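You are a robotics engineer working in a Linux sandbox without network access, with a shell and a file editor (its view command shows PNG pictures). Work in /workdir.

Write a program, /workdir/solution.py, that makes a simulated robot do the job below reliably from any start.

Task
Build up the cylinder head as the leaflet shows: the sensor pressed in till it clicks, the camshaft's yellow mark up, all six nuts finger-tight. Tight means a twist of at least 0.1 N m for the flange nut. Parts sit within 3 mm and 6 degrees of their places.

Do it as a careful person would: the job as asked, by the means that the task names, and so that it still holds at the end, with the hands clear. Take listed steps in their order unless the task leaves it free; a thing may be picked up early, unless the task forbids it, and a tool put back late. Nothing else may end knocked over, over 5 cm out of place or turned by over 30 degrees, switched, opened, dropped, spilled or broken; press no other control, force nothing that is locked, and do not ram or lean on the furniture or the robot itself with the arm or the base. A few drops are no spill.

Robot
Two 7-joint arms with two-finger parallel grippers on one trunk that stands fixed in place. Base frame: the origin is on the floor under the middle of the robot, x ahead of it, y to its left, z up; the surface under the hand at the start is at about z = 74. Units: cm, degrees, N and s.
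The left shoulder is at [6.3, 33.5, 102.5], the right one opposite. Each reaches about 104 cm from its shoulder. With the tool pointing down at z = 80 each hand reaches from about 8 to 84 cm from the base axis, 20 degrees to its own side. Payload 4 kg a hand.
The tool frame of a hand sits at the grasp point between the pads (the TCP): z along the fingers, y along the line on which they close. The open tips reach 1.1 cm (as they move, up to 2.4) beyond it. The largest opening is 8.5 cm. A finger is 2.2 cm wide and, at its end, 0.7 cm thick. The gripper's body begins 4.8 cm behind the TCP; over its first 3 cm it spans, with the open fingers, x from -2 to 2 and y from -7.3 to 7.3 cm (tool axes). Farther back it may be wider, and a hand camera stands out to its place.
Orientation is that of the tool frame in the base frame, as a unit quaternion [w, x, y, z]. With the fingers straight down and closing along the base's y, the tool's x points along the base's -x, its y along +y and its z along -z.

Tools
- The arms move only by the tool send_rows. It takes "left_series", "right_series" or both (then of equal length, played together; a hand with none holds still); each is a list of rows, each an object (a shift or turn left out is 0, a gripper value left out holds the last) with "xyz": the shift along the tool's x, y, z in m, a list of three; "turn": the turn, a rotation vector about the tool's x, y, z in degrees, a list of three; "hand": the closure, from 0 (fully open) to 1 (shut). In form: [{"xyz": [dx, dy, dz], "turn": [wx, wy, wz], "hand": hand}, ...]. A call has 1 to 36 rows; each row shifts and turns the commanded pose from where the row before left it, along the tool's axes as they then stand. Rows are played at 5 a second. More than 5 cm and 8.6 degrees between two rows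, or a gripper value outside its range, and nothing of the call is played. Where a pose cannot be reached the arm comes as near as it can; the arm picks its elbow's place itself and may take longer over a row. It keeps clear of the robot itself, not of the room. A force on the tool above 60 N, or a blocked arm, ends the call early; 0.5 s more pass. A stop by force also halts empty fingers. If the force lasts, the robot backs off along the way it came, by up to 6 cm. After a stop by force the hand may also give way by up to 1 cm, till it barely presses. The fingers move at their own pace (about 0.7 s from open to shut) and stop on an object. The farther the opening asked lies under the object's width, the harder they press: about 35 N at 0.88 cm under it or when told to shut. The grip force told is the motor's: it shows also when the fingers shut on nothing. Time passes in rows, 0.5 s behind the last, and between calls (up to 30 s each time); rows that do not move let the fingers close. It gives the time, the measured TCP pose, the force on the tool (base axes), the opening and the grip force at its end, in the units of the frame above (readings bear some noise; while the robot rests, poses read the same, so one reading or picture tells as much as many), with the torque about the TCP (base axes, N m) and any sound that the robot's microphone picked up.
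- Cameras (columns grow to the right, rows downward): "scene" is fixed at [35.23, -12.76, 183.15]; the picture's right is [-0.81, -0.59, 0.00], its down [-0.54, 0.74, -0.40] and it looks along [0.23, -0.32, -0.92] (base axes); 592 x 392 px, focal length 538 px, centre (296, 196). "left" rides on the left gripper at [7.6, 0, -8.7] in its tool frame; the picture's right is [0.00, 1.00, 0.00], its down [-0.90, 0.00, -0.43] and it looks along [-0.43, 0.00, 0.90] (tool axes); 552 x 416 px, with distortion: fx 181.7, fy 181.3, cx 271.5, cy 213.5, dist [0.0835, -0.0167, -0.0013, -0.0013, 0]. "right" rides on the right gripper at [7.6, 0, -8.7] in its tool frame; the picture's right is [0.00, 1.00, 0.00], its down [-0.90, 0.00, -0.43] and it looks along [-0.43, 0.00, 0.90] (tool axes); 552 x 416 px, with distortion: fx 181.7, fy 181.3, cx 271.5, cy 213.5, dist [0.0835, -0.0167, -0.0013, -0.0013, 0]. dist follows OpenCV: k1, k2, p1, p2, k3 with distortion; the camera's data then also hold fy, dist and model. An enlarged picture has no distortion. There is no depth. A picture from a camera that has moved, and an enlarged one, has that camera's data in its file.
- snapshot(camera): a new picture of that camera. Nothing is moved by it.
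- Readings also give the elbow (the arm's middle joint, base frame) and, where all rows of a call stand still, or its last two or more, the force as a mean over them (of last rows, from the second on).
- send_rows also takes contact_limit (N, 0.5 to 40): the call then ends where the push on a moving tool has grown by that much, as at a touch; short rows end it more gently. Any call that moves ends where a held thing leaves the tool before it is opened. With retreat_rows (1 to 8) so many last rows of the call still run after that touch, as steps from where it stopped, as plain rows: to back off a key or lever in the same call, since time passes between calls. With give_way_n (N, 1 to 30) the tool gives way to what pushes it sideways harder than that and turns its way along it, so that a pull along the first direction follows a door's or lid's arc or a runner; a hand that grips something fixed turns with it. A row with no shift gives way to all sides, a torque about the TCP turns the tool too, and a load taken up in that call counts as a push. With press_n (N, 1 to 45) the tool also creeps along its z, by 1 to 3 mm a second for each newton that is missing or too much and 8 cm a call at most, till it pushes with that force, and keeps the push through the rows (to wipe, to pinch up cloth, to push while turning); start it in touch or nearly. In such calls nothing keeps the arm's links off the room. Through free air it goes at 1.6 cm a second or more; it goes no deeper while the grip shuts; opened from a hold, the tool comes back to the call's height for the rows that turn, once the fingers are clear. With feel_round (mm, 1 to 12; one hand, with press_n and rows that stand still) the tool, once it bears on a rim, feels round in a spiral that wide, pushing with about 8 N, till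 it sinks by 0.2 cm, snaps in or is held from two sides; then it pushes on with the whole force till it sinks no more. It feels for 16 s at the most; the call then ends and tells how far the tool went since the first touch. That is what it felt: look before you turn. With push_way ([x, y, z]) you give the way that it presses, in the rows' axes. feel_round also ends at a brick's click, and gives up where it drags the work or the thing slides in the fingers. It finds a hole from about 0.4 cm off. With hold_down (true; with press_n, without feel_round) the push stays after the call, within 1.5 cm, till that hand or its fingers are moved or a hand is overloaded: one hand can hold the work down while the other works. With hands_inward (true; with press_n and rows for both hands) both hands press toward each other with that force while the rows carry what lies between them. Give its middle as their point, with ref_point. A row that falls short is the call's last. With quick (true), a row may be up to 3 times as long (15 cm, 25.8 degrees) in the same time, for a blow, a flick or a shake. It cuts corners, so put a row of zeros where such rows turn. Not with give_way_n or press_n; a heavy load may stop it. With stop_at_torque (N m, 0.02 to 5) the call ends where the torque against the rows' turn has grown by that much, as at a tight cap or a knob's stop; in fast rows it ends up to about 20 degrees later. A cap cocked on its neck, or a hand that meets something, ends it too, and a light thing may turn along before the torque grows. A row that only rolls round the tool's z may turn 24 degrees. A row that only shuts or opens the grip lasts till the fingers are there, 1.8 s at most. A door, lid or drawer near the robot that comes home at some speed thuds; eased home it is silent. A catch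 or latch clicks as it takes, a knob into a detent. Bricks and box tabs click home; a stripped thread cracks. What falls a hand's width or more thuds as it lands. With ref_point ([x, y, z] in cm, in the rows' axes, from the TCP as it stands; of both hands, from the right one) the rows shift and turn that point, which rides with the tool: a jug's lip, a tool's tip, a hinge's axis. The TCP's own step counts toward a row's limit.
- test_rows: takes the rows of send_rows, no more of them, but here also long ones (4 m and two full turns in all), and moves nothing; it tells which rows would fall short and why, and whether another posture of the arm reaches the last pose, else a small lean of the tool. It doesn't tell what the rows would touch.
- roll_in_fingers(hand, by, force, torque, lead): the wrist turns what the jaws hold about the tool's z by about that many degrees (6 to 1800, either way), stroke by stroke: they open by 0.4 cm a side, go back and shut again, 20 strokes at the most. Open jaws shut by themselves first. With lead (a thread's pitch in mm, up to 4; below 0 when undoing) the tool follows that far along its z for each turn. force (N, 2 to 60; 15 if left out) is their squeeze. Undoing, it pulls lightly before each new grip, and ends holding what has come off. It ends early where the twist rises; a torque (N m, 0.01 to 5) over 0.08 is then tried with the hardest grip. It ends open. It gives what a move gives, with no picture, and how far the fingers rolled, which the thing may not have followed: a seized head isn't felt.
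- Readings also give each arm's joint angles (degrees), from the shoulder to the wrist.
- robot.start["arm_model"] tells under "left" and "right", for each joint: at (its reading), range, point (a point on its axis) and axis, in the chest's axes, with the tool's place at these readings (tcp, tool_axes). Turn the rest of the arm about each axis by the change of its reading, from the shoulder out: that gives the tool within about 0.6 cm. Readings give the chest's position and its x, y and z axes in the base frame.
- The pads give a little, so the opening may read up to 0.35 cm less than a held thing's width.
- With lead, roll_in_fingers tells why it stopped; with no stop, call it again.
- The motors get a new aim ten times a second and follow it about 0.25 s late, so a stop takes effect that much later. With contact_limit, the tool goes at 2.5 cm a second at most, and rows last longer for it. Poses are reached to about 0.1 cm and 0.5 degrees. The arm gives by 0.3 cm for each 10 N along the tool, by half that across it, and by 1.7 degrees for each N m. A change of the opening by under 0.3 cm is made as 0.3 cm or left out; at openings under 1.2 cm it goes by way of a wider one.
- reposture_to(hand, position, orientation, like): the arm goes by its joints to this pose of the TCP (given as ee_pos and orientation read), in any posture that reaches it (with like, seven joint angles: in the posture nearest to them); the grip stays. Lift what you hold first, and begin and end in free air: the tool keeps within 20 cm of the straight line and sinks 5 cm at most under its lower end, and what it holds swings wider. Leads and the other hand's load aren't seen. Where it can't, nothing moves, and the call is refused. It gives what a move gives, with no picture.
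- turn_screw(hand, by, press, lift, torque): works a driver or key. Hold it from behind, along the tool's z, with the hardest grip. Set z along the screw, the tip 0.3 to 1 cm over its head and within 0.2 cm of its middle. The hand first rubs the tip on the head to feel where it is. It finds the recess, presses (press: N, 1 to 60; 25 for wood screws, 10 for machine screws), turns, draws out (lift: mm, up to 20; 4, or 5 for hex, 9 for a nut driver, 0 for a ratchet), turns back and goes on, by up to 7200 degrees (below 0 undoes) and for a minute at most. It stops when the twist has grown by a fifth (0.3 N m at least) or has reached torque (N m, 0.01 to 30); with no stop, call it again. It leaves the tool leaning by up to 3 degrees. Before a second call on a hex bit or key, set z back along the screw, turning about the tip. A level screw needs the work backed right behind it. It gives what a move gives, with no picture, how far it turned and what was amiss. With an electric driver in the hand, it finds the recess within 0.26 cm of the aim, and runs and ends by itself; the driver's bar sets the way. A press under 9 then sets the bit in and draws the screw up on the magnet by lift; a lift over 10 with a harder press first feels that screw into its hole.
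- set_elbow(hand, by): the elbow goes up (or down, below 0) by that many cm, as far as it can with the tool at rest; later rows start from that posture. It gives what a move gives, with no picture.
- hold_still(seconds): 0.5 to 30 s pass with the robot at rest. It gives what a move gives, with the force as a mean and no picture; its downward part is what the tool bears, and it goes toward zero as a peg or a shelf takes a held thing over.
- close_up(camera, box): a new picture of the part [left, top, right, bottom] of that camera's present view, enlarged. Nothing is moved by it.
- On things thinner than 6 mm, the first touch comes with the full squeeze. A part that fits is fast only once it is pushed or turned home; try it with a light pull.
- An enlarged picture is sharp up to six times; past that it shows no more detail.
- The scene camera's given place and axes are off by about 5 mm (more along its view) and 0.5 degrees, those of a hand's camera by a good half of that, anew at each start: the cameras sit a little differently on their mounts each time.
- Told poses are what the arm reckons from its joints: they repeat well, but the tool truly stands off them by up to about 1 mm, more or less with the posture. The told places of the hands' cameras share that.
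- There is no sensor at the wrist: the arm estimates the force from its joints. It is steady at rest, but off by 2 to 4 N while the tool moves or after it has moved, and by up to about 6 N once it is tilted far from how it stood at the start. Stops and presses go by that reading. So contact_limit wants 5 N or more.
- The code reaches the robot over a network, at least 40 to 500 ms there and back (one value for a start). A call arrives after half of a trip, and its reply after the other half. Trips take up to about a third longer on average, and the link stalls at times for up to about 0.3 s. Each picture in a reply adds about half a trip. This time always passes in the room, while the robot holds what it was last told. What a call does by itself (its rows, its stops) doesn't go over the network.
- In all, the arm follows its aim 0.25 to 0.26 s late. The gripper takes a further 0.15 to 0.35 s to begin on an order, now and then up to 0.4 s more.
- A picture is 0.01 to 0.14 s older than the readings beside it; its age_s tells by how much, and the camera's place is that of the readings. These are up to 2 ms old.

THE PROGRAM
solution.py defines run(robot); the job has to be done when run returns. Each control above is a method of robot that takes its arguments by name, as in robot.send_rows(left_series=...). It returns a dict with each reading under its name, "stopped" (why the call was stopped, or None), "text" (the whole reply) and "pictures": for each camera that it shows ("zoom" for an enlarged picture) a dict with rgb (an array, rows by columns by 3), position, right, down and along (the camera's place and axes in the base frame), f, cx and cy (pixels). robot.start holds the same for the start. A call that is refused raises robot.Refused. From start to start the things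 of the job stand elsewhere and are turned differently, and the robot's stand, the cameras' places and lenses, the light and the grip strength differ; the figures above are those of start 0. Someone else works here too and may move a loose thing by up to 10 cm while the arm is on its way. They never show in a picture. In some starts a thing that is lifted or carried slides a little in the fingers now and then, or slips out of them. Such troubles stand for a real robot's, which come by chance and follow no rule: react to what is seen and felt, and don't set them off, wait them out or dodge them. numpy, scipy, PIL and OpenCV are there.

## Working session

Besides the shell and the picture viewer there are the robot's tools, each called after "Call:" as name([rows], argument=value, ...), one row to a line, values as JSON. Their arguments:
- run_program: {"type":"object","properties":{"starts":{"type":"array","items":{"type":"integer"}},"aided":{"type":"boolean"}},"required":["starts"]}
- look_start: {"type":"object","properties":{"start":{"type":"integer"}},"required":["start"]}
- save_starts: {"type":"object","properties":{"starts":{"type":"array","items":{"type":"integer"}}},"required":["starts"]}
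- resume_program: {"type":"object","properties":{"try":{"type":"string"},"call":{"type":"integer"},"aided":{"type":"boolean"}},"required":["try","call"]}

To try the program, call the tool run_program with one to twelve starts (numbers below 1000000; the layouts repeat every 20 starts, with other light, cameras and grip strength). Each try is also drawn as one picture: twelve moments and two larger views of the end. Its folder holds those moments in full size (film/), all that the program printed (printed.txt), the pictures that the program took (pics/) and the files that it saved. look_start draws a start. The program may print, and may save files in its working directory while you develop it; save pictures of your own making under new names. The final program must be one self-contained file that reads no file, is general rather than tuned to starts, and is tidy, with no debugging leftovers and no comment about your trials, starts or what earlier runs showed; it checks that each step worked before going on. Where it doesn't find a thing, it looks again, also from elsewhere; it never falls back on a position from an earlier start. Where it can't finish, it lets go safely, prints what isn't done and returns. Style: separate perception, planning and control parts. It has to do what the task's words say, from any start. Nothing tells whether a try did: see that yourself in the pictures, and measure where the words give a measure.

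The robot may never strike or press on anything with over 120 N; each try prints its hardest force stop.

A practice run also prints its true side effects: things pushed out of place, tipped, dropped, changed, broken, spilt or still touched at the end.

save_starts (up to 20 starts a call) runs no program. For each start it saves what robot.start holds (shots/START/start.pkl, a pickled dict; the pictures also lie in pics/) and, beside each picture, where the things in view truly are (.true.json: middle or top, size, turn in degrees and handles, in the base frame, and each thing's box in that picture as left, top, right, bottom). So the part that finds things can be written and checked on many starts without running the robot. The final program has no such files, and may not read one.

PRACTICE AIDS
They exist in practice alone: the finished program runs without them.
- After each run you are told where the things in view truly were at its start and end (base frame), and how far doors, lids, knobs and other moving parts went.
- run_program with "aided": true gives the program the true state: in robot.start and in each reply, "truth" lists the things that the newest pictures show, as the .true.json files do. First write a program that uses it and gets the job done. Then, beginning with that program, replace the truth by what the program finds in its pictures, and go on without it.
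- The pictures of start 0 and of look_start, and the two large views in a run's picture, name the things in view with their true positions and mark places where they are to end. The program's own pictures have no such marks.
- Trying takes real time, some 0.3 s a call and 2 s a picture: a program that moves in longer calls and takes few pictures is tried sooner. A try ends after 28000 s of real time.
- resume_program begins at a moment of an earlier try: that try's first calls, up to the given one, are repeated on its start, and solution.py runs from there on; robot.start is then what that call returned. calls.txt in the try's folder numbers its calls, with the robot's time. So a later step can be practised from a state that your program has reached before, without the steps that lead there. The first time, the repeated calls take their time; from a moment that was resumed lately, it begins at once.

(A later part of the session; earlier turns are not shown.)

```bash
cd /workdir && ls -la . src runs && wc -l src/*
```

```text
.:
total 180
drwxr-xr-x  9 agent agent  4096 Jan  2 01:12 .
drwxr-xr-x 22 root  root   4096 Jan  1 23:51 ..
drwxr-xr-x  2 agent agent  4096 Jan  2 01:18 __pycache__
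-rwxr-xr-x  1 agent agent   126 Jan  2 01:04 build.sh
-rw-r--r--  1 agent agent  2470 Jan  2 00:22 dev0.py
-rw-r--r--  1 agent agent  1200 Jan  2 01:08 dv.py
-rw-r--r--  1 agent agent  4273 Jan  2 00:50 exp_arm.py
-rw-r--r--  1 agent agent  5109 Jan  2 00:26 fitdev.py
-rw-r--r--  1 agent agent  2424 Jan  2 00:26 fithead.py
-rw-r--r--  1 agent agent  1627 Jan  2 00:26 fithead2.py
-rw-r--r--  1 agent agent  3461 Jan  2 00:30 fitparts.py
-rw-r--r--  1 agent agent  1585 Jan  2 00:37 fp2.py
-rw-r--r--  1 agent agent  1343 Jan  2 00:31 grid.py
-rw-r--r--  1 agent agent  2657 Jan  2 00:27 head_p.pkl
-rw-r--r--  1 agent agent  3200 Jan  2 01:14 heads.pkl
-rw-r--r--  1 agent agent  1454 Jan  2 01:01 leaf.py
-rw-r--r--  1 agent agent 55422 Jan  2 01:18 lib.py
-rw-r--r--  1 agent agent   740 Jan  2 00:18 mont.py
drwxr-xr-x  2 agent agent  4096 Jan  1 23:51 pics
drwxr-xr-x 17 agent agent  4096 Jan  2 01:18 runs
drwxr-xr-x 22 agent agent  4096 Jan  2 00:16 shots
-rw-r--r--  1 agent agent  1465 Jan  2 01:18 solution.py
drwxr-xr-x  2 agent agent  4096 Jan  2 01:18 src
drwxr-xr-x  3 agent agent  4096 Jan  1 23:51 start0
-rw-r--r--  1 agent agent   473 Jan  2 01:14 t1.py
-rw-r--r--  1 agent agent   692 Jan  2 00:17 tr.py
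-rw-r--r--  1 agent agent   640 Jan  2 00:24 tri.py
drwxr-xr-x  2 agent agent  4096 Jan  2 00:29 v

runs:
total 68
drwxr-xr-x 17 agent agent 4096 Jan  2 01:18 .
drwxr-xr-x  9 agent agent 4096 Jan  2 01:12 ..
drwxr-xr-x  4 agent agent 4096 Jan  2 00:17 002_start0
drwxr-xr-x  3 agent agent 4096 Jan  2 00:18 003_start3
drwxr-xr-x  4 agent agent 4096 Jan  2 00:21 004_start3
drwxr-xr-x  4 agent agent 4096 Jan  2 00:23 005_start3
drwxr-xr-x  4 agent agent 4096 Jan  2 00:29 006_start3
drwxr-xr-x  4 agent agent 4096 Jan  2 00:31 007_start3
drwxr-xr-x  4 agent agent 4096 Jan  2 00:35 008_start3
drwxr-xr-x  4 agent agent 4096 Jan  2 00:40 009_start3
drwxr-xr-x  4 agent agent 4096 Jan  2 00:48 010_start3
drwxr-xr-x  3 agent agent 4096 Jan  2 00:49 011_start3
drwxr-xr-x  4 agent agent 4096 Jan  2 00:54 012_start3
drwxr-xr-x  4 agent agent 4096 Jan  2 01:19 013_start0
drwxr-xr-x  4 agent agent 4096 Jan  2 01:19 013_start16
drwxr-xr-x  4 agent agent 4096 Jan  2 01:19 013_start3
drwxr-xr-x  4 agent agent 4096 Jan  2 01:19 013_start4

src:
total 80
drwxr-xr-x 2 agent agent  4096 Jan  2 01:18 .
drwxr-xr-x 9 agent agent  4096 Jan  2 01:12 ..
-rw-r--r-- 1 agent agent  2901 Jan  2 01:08 00_geometry.py
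-rw-r--r-- 1 agent agent 17255 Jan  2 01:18 10_models.py
-rw-r--r-- 1 agent agent  2243 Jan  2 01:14 15_kinds.py
-rw-r--r-- 1 agent agent 13983 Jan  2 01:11 20_pictures.py
-rw-r--r-- 1 agent agent  9608 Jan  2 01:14 25_scene.py
-rw-r--r-- 1 agent agent  5300 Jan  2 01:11 30_reach.py
-rw-r--r-- 1 agent agent  4132 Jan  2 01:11 40_arm.py
   98 src/00_geometry.py
  373 src/10_models.py
   57 src/15_kinds.py
  270 src/20_pictures.py
  182 src/25_scene.py
   98 src/30_reach.py
   97 src/40_arm.py
 1175 total
```

```bash
cd /workdir && cat src/00_geometry.py src/10_models.py src/15_kinds.py
```

```text
"""Builds up a cylinder head: lash adjusters, roller followers, sensor, camshaft, caps, nuts.

Units are cm, degrees, N and s. Poses are 4 x 4 matrices.
The file has five parts: geometry, models, perception, planning and control.
"""
from dataclasses import dataclass, field
from functools import cached_property, lru_cache

import cv2
import numpy as np
from scipy.spatial.transform import Rotation

# ======================================================================================
# Geometry
# ======================================================================================

X, Y, Z = np.eye(3)


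def unit(v):
    v = np.asarray(v, float)
    return v / (np.linalg.norm(v, axis=-1, keepdims=True) + 1e-12)


def pose_of(rotation=np.eye(3), position=(0, 0, 0)):
    pose = np.eye(4)
    pose[:3, :3], pose[:3, 3] = rotation, position
    return pose


def shift(x=0.0, y=0.0, z=0.0):
    return pose_of(position=(x, y, z))


def turn(axis, angle):
    return pose_of(cv2.Rodrigues(unit(axis) * np.radians(angle))[0])


def nudge(step):
    """The pose made of a shift step[:3] and a rotation vector step[3:]."""
    return pose_of(cv2.Rodrigues(np.radians(np.asarray(step[3:], float)))[0], step[:3])


def inverse(pose):
    back = pose[:3, :3].T
    return pose_of(back, -back @ pose[:3, 3])


def carry(pose, points):
    return np.asarray(points, float) @ pose[:3, :3].T + pose[:3, 3]


def moved(pose, offset):
    """The pose shifted by an offset that is given in the outer frame."""
    return pose_of(pose[:3, :3], pose[:3, 3] + offset)


def step_between(a, b):
    """Shift and rotation vector that lead from pose a to pose b, in a's axes."""
    change = inverse(a) @ b
    return np.r_[change[:3, 3], Rotation.from_matrix(change[:3, :3]).as_rotvec(degrees=True)]


def gap_between(a, b):
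    """Distance and angle between two poses."""
    step = step_between(a, b)
    return np.linalg.norm(step[:3]), np.linalg.norm(step[3:])


def angle_between(a, b):
    return np.degrees(np.arccos(np.clip(np.sum(unit(a) * unit(b), -1), -1, 1)))


def angle_about(axis, a, b):
    """The signed angle from a to b, seen along the axis."""
    a, b = a - axis * (a @ axis), b - axis * (b @ axis)
    return np.degrees(np.arctan2(np.linalg.det([a, b, axis]), a @ b))


def aligning(a, b):
    """The smallest rotation that turns direction a into direction b."""
    axis = np.cross(a, b)
    if np.linalg.norm(axis) < 1e-9:
        axis = np.cross(a, X if abs(unit(a)[0]) < 0.9 else Y)
    return turn(axis, angle_between(a, b))


def wrapped(angle, period=360.0):
    return (angle + period / 2) % period - period / 2


def heading(direction):
    return np.degrees(np.arctan2(direction[1], direction[0]))


def pointing_down(position, yaw):
    """The tool pose with the fingers straight down and the camera on the side of yaw."""
    return moved(turn(Z, yaw) @ turn(X, 180), position)


# ======================================================================================
# Models: the shapes of the parts, the fixtures and the gripper
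# ======================================================================================
#
# A body is a set of convex prisms and an outline. Each row of an outline is one sample of
# an edge: its point (3), its tangent (3), the radius of the cylinder whose flank it stands
# for (0 for a sharp edge) and how deep it lies sunk in a hole.

MATERIALS = ("bench", "wood", "plate", "alloy", "steel", "dark", "brass", "blue", "paper")
ROUND = 12
NO_EDGES = np.zeros((0, 8))


def lifted(flat, height, axis):
    """Points of a cross-section, put at a height along one of the axes."""
    flat = np.atleast_2d(np.asarray(flat, float))
    return np.roll(np.c_[np.full(len(flat), float(height)), flat], axis, axis=1)


def polygon(sides, radius, centre=(0, 0)):
    angles = 2 * np.pi * np.arange(sides) / sides
    return centre + radius * np.c_[np.cos(angles), np.sin(angles)]


def line(a, b, flank=0.0):
    a, b = np.asarray(a, float), np.asarray(b, float)
    count = int(np.ceil(7 * np.linalg.norm(b - a) ** 0.6))
    along = (np.arange(count)[:, None] + 0.5) / count
    return np.c_[a + along * (b - a), np.tile([*unit(b - a), flank, 0.0], (count, 1))]


def path(*points):
    return np.vstack([line(a, b) for a, b in zip(points, points[1:])])


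def loop(section, height, axis=2):
    points = lifted(section, height, axis)
    return path(*points, points[0])


def ring(radius, height, axis=2, centre=(0, 0), arc=(0, 360), sunk=0.0):
    count = int(np.ceil(30 * radius ** 0.6 * (arc[1] - arc[0]) / 360))
    angles = np.radians(arc[0] + (arc[1] - arc[0]) * (np.arange(count) + 0.5) / count)
    spokes = np.c_[np.cos(angles), np.sin(angles)]
    return np.c_[lifted(centre + radius * spokes, height, axis),
                 lifted(spokes[:, ::-1] * [-1, 1], 0, axis), np.tile([0.0, sunk], (count, 1))]


@dataclass
class Body:
    corners: np.ndarray     # prisms x 2 ROUND x 3
    planes: np.ndarray      # prisms x (ROUND + 2) x 4; inside, normal . point + offset < 0
    materials: np.ndarray
    outline: np.ndarray

    def at(self, pose):
        outline = self.outline.copy()
        outline[:, :3] = carry(pose, outline[:, :3])
        outline[:, 3:6] = outline[:, 3:6] @ pose[:3, :3].T
        return Body(carry(pose, self.corners), self.planes @ inverse(pose), self.materials, outline)

    def with_edges(self, *edges):
        return Body(self.corners, self.planes, self.materials, np.vstack([self.outline, *edges]))

    def plain(self):
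        """The same prisms without an outline."""
        return Body(self.corners, self.planes, self.materials, NO_EDGES)

    def only(self, chosen):
        return Body(self.corners[chosen], self.planes[chosen], self.materials[chosen], NO_EDGES)

    @property
    def points(self):
        return self.corners.reshape(-1, 3)

    def skin(self, spacing):
        """Points that cover the prisms' surfaces."""
        points = []
        for corners in self.corners:
            low, high = corners[:ROUND], corners[ROUND:]
            rim = np.vstack([np.linspace(a, b, int(np.ceil(np.linalg.norm(b - a) / spacing)), False)
                             for a, b in zip(low, np.roll(low, -1, 0))])
            rise = high[0] - low[0]
            points += [rim + part * rise for part in
                       np.linspace(0, 1, int(np.ceil(np.linalg.norm(rise) / spacing / 2)) + 1)]
            inner = (rim[::2] + rim.mean(0)) / 2
            points += [inner, inner + rise]
        return np.vstack(points)

    def crossings(self, starts, directions, shrink=0.0):
        """How far along each ray it enters and leaves each prism (rays x prisms)."""
        flat = self.planes.reshape(-1, 4).astype(np.float32)
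        shape = (-1, *self.planes.shape[:2])
        height = (np.float32(starts) @ flat[:, :3].T + flat[:, 3] + shrink).reshape(shape)
        rate = (np.float32(directions) @ flat[:, :3].T).reshape(shape)
        reach = -height / np.where(np.abs(rate) < 1e-6, np.float32(1e-6), rate)
        enters = rate <= -1e-6
        return np.where(enters, reach, -np.inf).max(2), np.where(enters, np.inf, reach).min(2)


def join(*bodies):
    return Body(*(np.concatenate([getattr(body, name) for body in bodies])
                  for name in ("corners", "planes", "materials", "outline")))


def prism(material, section, low, high, axis=2):
    """A convex cross-section, drawn out along one of the axes."""
    section = np.asarray(section, float)
    sides = np.roll(section, -1, 0) - section
    normals = unit(sides[:, ::-1] * [1, -1])
    normals *= np.sign(np.sum(normals * (section - section.mean(0)), 1))[:, None]
    order = np.minimum(np.arange(ROUND), len(section) - 1)
    walls = np.c_[lifted(normals, 0, axis), -np.sum(normals * section, 1)][order]
    planes = np.vstack([walls, [*np.eye(3)[axis], -high], [*-np.eye(3)[axis], low]])
    ends = lifted(section, low, axis), lifted(section, high, axis)
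    outline = np.vstack([loop(section, low, axis), loop(section, high, axis), *map(line, *ends)])
    return Body(np.vstack([end[order] for end in ends])[None], planes[None],
                np.array([MATERIALS.index(material)]), outline)


def rectangle(a, b):
    return [(a[0], b[0]), (a[1], b[0]), (a[1], b[1]), (a[0], b[1])]


def box(material, x, y, z):
    return prism(material, rectangle(x, y), *z)


def cylinder(material, radius, low, high, axis=2, centre=(0, 0)):
    ends = lifted(centre, low, axis)[0], lifted(centre, high, axis)[0]
    return prism(material, polygon(ROUND, radius, centre), low, high, axis).plain().with_edges(
        ring(radius, low, axis, centre), ring(radius, high, axis, centre),
        line(*ends, radius), line(*ends, -radius))


def bar(material, a, b, radius, across):
    """A link with blunt ends from a to b in the y-z plane."""
    along = unit(np.subtract(b, a)) * radius
    side = along[::-1] * [1, -1]
    section = [a + side, b + side, b + along + side / 2, b + along - side / 2,
               b - side, a - side, a - along - side / 2, a - along + side / 2]
    return prism(material, section, -across, across, 0).plain()


def socket(radius, top, centre=(0, 0)):
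    """The dark mouth of a hole."""
    return cylinder("dark", radius, top - 0.01, top, centre=centre).plain().with_edges(
        ring(radius, top, centre=centre))


def both(half):
    return -half, half


# --- The head. Its x runs along the camshaft, its y to the back; z is zero on the bench.

VALVE_X = (-7.0, -3.5, 3.5, 7.0)
TOWER_X = (-10.5, 0.0, 10.5)
BORE_Y, STUD_Y = -2.2, 2.4
BOSS = (8.8, 4.6)
PLATE_TOP, DECK, RAIL_TOP, BOSS_TOP, CAM_AXIS, STUD_TOP = 0.75, 6.2, 7.2, 8.4, 11.3, 14.25
REST_AXIS = 4.1


def head_body():
    pieces = [box("plate", both(15.9), both(7.2), (0, PLATE_TOP)),
              box("alloy", both(12.4), both(6.0), (PLATE_TOP, DECK)).plain(),
              box("alloy", both(9.35), (-3.2, -1.2), (DECK, RAIL_TOP)),
              cylinder("alloy", 1.0, DECK, BOSS_TOP, centre=BOSS)]
    edges = [loop(rectangle(both(12.4), both(6.0)), 7.0), ring(0.72, BOSS_TOP, centre=BOSS),
             loop(rectangle(both(11.8), both(5.4)), 7.0)]
    for side in (-1, 1):
        pieces += [box("alloy", both(12.4), sorted((5.4 * side, 6.0 * side)), (DECK, 7.0)).plain(),
                   box("alloy", sorted((11.8 * side, 12.4 * side)), both(6.0), (DECK, 7.0)).plain()]
        pieces += [cylinder("alloy", 0.8, PLATE_TOP, 1.5, centre=(x, 5.8 * side)).plain()
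                   for x in both(14.3)]
    for x in (-7.9, -2.6, 2.6, 7.9):
        pieces.append(cylinder("dark", 0.4, -7.3, -6.0, 1, (3.45, x)).plain())
    for x in VALVE_X:
        valve = (x, -BORE_Y)
        pieces += [cylinder("dark", 1.15, DECK, 7.7, centre=valve).plain(),
                   cylinder("alloy", 1.25, 7.7, 7.9, centre=valve).plain(),
                   cylinder("alloy", 0.3, 7.9, 8.55, centre=valve).plain()]
        edges += [ring(1.25, 7.9, centre=valve), ring(0.3, 8.55, centre=valve),
                  ring(0.74, RAIL_TOP, centre=(x, BORE_Y)),
                  ring(0.62, RAIL_TOP - 0.2, centre=(x, BORE_Y), sunk=0.4)]
    for x in TOWER_X:
        faces = (x - 0.9, x + 0.9)
        pieces.append(box("alloy", faces, both(3.27), (DECK, CAM_AXIS - 1.225)).plain())
        edges += [ring(1.225, face, 0, (0, CAM_AXIS), arc=(180, 360)) for face in faces]
        for side in (-1, 1):
            post = sorted((1.225 * side, 3.27 * side))
            pieces += [box("alloy", faces, post, (CAM_AXIS - 1.225, CAM_AXIS)).plain(),
                       cylinder("dark", 0.4, CAM_AXIS, STUD_TOP, centre=(x, STUD_Y * side))]
            edges += [loop(rectangle(faces, post), CAM_AXIS)]
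            edges += [line((face, 3.27 * side, DECK), (face, 3.27 * side, CAM_AXIS)) for face in faces]
    return join(*pieces).with_edges(*edges)


def rest_body():
    pieces = [box("wood", both(11.4), both(2.6), (0, 0.6))]
    for x in (-10.5, 10.5):
        for side in (-1, 1):
            jaw = np.array([(0, 0.6), (2.6, 0.6), (2.6, 4.4), (2.0, 4.4), (0, 2.4)]) * (side, 1)
            pieces.append(prism("wood", jaw, x - 0.6, x + 0.6, 0).plain().with_edges(
                *(path(*lifted(jaw[1:], face, 0)) for face in (x - 0.6, x + 0.6)),
                *map(line, lifted(jaw[2:4], x - 0.6, 0), lifted(jaw[2:4], x + 0.6, 0))))
    return join(*pieces)


def tray_body():
    return join(box("wood", both(8.35), both(6.8), (0, 0.9)),
                box("wood", both(7.85), (3.25, 6.15), (0.9, 2.45)),
                *(socket(0.68, 2.45, (x, 4.7)) for x in (-6, -2, 2, 6)))


def block_body():
    return join(box("wood", both(2.1), both(2.1), (0, 2.4)), socket(0.75, 2.4))


def leaflet_body():
    return box("paper", both(21.0), (0, 0.4), (0.7, 30.4)).at(turn(X, -30))


# --- The parts, each upright as it sits in the head.

def adjuster_body():
    return join(cylinder("steel", 0.6, 0.1, 1.18), cylinder("dark", 0.6, 1.18, 1.475).plain(),
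                cylinder("steel", 0.6, 1.475, 2.9), cylinder("steel", 0.45, 2.9, 3.41),
                cylinder("steel", 0.29, 3.41, 3.6).plain()).with_edges(ring(0.29, 3.6))


def follower_body():
    cheek = [(-1.32, 0), (2.93, 0), (2.93, 0.79), (0.88, 1.37), (-1.32, 1.37)]
    pieces = [box("dark", both(0.7), (-2.93, -1.32), (0, 0.88)).plain(),
              box("dark", both(0.5), (1.2, 2.85), (0.3, 0.72)).plain(),
              cylinder("alloy", 0.84, -0.46, 0.46, 0, (0, 0.885)),
              cylinder("brass", 0.6, 0.88, 1.2, centre=(0, -2.15)).plain(),
              cylinder("brass", 0.38, 1.2, 1.45, centre=(0, -2.15)).plain()]
    edges = [ring(0.6, 1.0, centre=(0, -2.15)), line((-0.5, 1.2, 0.72), (0.5, 1.2, 0.72))]
    edges += [line((-0.7, y, z), (0.7, y, z)) for y, z in ((-2.93, 0), (-2.93, 0.88), (2.9, 0.75))]
    for side in (-1, 1):
        pieces.append(prism("dark", cheek, *sorted((0.5 * side, 0.7 * side)), 0).plain())
        edges += [loop([(-2.93, 0), *cheek[1:], (-1.32, 0.88), (-2.93, 0.88)], 0.7 * side, 0),
                  path(*lifted(cheek[2:], 0.5 * side, 0)), ring(0.3, 0.7 * side, 0, (0, 0.885))]
    return join(*pieces).with_edges(*edges)


def sensor_body():
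    return join(cylinder("dark", 0.69, -1.45, 0), cylinder("dark", 0.936, 0, 2.48),
                cylinder("blue", 0.643, 2.48, 3.56), cylinder("dark", 0.555, -1.62, -1.45).plain()
                ).with_edges(ring(0.555, -1.62), ring(0.69, -0.56), ring(0.69, -0.77))


def camshaft_body():
    pieces = [cylinder("dark", 3.1, -13.85, -13.44, 0).plain(),
              cylinder("alloy", 0.9, -14.4, -13.85, 0).plain(),
              box("brass", (-13.97, -13.37), both(0.4), (1.75, 3.32))]
    bands = [(x - 1.0, x + 1.0, 1.2) for x in TOWER_X] + [(-1.39, -1.18, 1.56), (1.18, 1.39, 1.56)]
    bands += [(x - 0.54, x + 0.54, 1.3) for x in VALVE_X]
    pieces += [cylinder("alloy", radius, low, high, 0) for low, high, radius in bands]
    pieces += [cylinder("alloy", 1.05, x - 0.54, x + 0.54, 0, (0.8 if abs(x) > 5 else -0.8, 0)).plain()
               for x in VALVE_X]
    ends = np.sort([-13.44, 12.0, *np.ravel(np.array(bands)[:, :2])]).reshape(-1, 2)
    pieces += [cylinder("dark", 0.95, low, high, 0) for low, high in ends if high - low > 0.3]
    return join(*pieces)


def cap_body():
    pieces = [box("alloy", both(0.9), span, (low, 1.8)).plain()
              for span, low in (((-3.3, -1.1), 0), (both(1.1), 1.1), ((1.1, 3.3), 0))]
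    edges = [loop(rectangle(both(0.9), both(3.3)), 1.8)]
    for side in (-1, 1):
        foot = lifted([(-0.9, 1.225 * side), (-0.9, 3.3 * side), (0.9, 3.3 * side), (0.9, 1.225 * side)], 0, 2)
        edges += [path(*foot, foot[0]), *(line(corner, corner + 1.8 * Z) for corner in foot[1:3]),
                  ring(1.225, 0.9 * side, 0, arc=(0, 180), sunk=0.3),
                  *(ring(0.46, z, centre=(0, STUD_Y * side)) for z in (0, 1.8))]
    return join(*pieces).with_edges(*edges)


def nut_body():
    return join(cylinder("brass", 0.85, 0, 0.135), prism("brass", polygon(6, 0.75), 0.135, 1.1)
                ).with_edges(*(ring(0.43, z) for z in (0, 1.1)))


# --- The gripper, in the tool frame.

FULL_OPENING = 8.52
PAD_LENGTH, PAD_HALF_WIDTH = 3.75, 1.1
CAMERA_MOUNT = shift(7.66, 0, -8.7) @ turn(Y, -25.48) @ turn(Z, 90)


def fingertip(opening):
    """How far the fingertips reach beyond the TCP."""
    return np.sqrt(5.73 ** 2 - (opening / 2 - 0.55) ** 2) - 3.275


def fingers(opening):
    half, tip = opening / 2, fingertip(opening)
    knuckle = np.array([half + 2.5, tip - 5.05])
    driver = np.array([5.7, -6.55]) + np.array([0.5, -2.15]) * opening / FULL_OPENING
    finger = join(
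        box("dark", both(PAD_HALF_WIDTH), (half, half + 0.7), (tip - PAD_LENGTH, tip)),
        prism("dark", [(half + 0.7, tip - 0.65), (half + 1.3, tip - 0.95),
                       (half + 1.4, tip - 4.4), (half + 0.7, tip - 4.4)], -0.7, 0.7, 0),
        bar("dark", np.array([half + 0.75, tip - 4.4]), knuckle, 0.6, 1.4),
        bar("dark", knuckle, driver, 0.6, 1.4),
        bar("dark", driver, np.array([3.05, -9.0]), 0.6, 1.4),
        bar("dark", np.array([1.3, -7.7]), np.array([half + 0.75, tip - 4.4]), 0.6, 1.9))
    return join(finger, finger.at(turn(Z, 180)))


PALM = join(box("dark", both(3.0), both(3.8), (-10.0, -7.3)), cylinder("dark", 3.9, -14.0, -10.0),
            box("dark", (-5.4, -2.9), both(1.5), (-11.9, -8.3)),
            box("dark", (3.0, 9.8), both(1.3), (-11.5, -8.3)),
            box("dark", (0, 8.0), both(4.7), (-16.7, -13.8)), cylinder("dark", 4.4, -31.0, -14.0)).plain()


class Relief:
    """The heights of the tops of things, on a grid that is laid out along the head's axes."""

    CELL, LOW, HIGH = 0.1, np.array([-80.0, -40.0]), np.array([85.0, 50.0])

    def __init__(self, frame, heights=None):
        self.frame = frame
        shape = np.int32((self.HIGH - self.LOW) / self.CELL)[::-1]
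        self.heights = np.full(shape, frame[2, 3], np.float32) if heights is None else heights
        self.to_cells = np.float32(shift(*-self.LOW) @ inverse(frame))[:2] / np.float32(self.CELL)

    def cells(self, points):
        return np.float32(points) @ self.to_cells[:, :3].T + self.to_cells[:, 3]

    def raised_by(self, *bodies):
        heights = self.heights.copy()
        for body in bodies:
            for index, cells in enumerate(self.cells(body.corners)):
                low = np.maximum(np.int32(cells.min(0)), 0)
                high = np.minimum(np.int32(cells.max(0)) + 2, heights.shape[::-1])
                if np.any(high <= low):
                    continue
                rows, columns = np.mgrid[low[1]:high[1], low[0]:high[0]]
                flat = np.c_[columns.ravel(), rows.ravel()] * self.CELL + self.LOW
                starts = carry(self.frame, lifted(flat, 0, 2)) * [1, 1, 0]
                enter, leave = body.only([index]).crossings(starts, [Z], -0.03)
                patch = heights[low[1]:high[1], low[0]:high[0]]
                np.maximum(patch, np.where(leave > enter, leave - 0.03, 0).reshape(patch.shape), out=patch)
        return Relief(self.frame, heights)

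    def widened(self, margin):
        return Relief(self.frame, cv2.dilate(self.heights, disc(margin / self.CELL)))

    def under(self, points):
        cells = self.cells(points)
        return cv2.remap(self.heights, cells.reshape(-1, *cells.shape[-2:]), None, cv2.INTER_NEAREST,
                         borderMode=cv2.BORDER_REPLICATE).reshape(cells.shape[:-1])

    def clearance(self, poses, points):
        """For each pose, how far the lowest of the points that it carries stays above the tops."""
        points = np.float32(np.c_[points, np.ones(len(points))].T)
        least = [np.zeros(0)]
        for start in range(0, len(poses), 500):
            some = np.float32(poses[start:start + 500])
            columns, rows = ((axis @ some) @ points for axis in self.to_cells)
            tops = cv2.remap(self.heights, columns, rows, cv2.INTER_NEAREST, borderMode=cv2.BORDER_REPLICATE)
            least.append((some[:, 2] @ points - tops).min(1))
        return np.concatenate(least)


def disc(radius):
    size = 2 * int(round(radius)) + 1
    return cv2.getStructuringElement(cv2.MORPH_ELLIPSE, (size, size))


# --- What the program knows about each kind of thing.

@dataclass(eq=False)
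class Kind:
    name: str
    body: Body
    middle: tuple           # centre of mass
    turns: int              # into how many equal steps a turn about its z leaves it alike
    rests: list             # the ways in which it can lie on a flat top, each with its like turns

    @cached_property
    def skin(self):
        return self.body.skin(0.5)

    def laid(self, rest, yaw, spot):
        """Its pose when it lies in that way, with its middle over the spot."""
        pose = turn(Z, yaw) @ rest @ shift(*-np.array(self.middle))
        return moved(pose, np.add(spot, [0, 0, -carry(pose, self.body.points)[:, 2].min()]))


UPRIGHT, OVERTURNED, ON_SIDE = np.eye(4), turn(Y, 180), turn(Y, 90)
ANY_TURN = 24

ADJUSTER = Kind("lash adjuster", adjuster_body(), (0, 0, 1.7), ANY_TURN,
                [(UPRIGHT, ANY_TURN), (ON_SIDE, 1)])
FOLLOWER = Kind("roller follower", follower_body(), (0, -0.1, 0.65), 1,
                [(UPRIGHT, 1), (ON_SIDE, 1), (turn(Y, -90), 1), (OVERTURNED @ turn(X, -7), 1)])
SENSOR = Kind("sensor", sensor_body(), (0, 0, 1.0), ANY_TURN, [(UPRIGHT, ANY_TURN), (ON_SIDE, 1)])
CAMSHAFT = Kind("camshaft", camshaft_body(), (-2.0, 0, 0), 1, [(UPRIGHT, 1)])
CAP = Kind("bearing cap", cap_body(), (0, 0, 1.0), 2, [(UPRIGHT, 2), (ON_SIDE, 1), (OVERTURNED, 2)])
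NUT = Kind("flange nut", nut_body(), (0, 0, 0.5), 6,
           [(UPRIGHT, 6), (OVERTURNED, 6), (turn(X, -101), 1)])
SMALL_KINDS = (ADJUSTER, FOLLOWER, SENSOR, CAP, NUT)

HEAD = Kind("cylinder head", head_body(), (0, 0, 0), 1, [(UPRIGHT, 1)])
LEAFLET = Kind("leaflet", leaflet_body(), (0, 0, 0), 1, [(UPRIGHT, 1)])
TRAY = Kind("tray", tray_body(), (0, 0, 0), 1, [(UPRIGHT, 1)])
REST = Kind("camshaft rest", rest_body(), (0, 0, 0), 2, [(UPRIGHT, 2)])
BLOCK = Kind("block", block_body(), (0, 0, 0), 4, [(UPRIGHT, 4)])
WOODEN_KINDS = (TRAY, REST, BLOCK)


@dataclass(eq=False)
class Thing:
    kind: Kind
    pose: np.ndarray
    support: float = 1.0    # the share of its outline that the last picture bore out

    @property
    def body(self):
        return self.kind.body.at(self.pose)

    @property
    def middle(self):
        return carry(self.pose, self.kind.middle)
```

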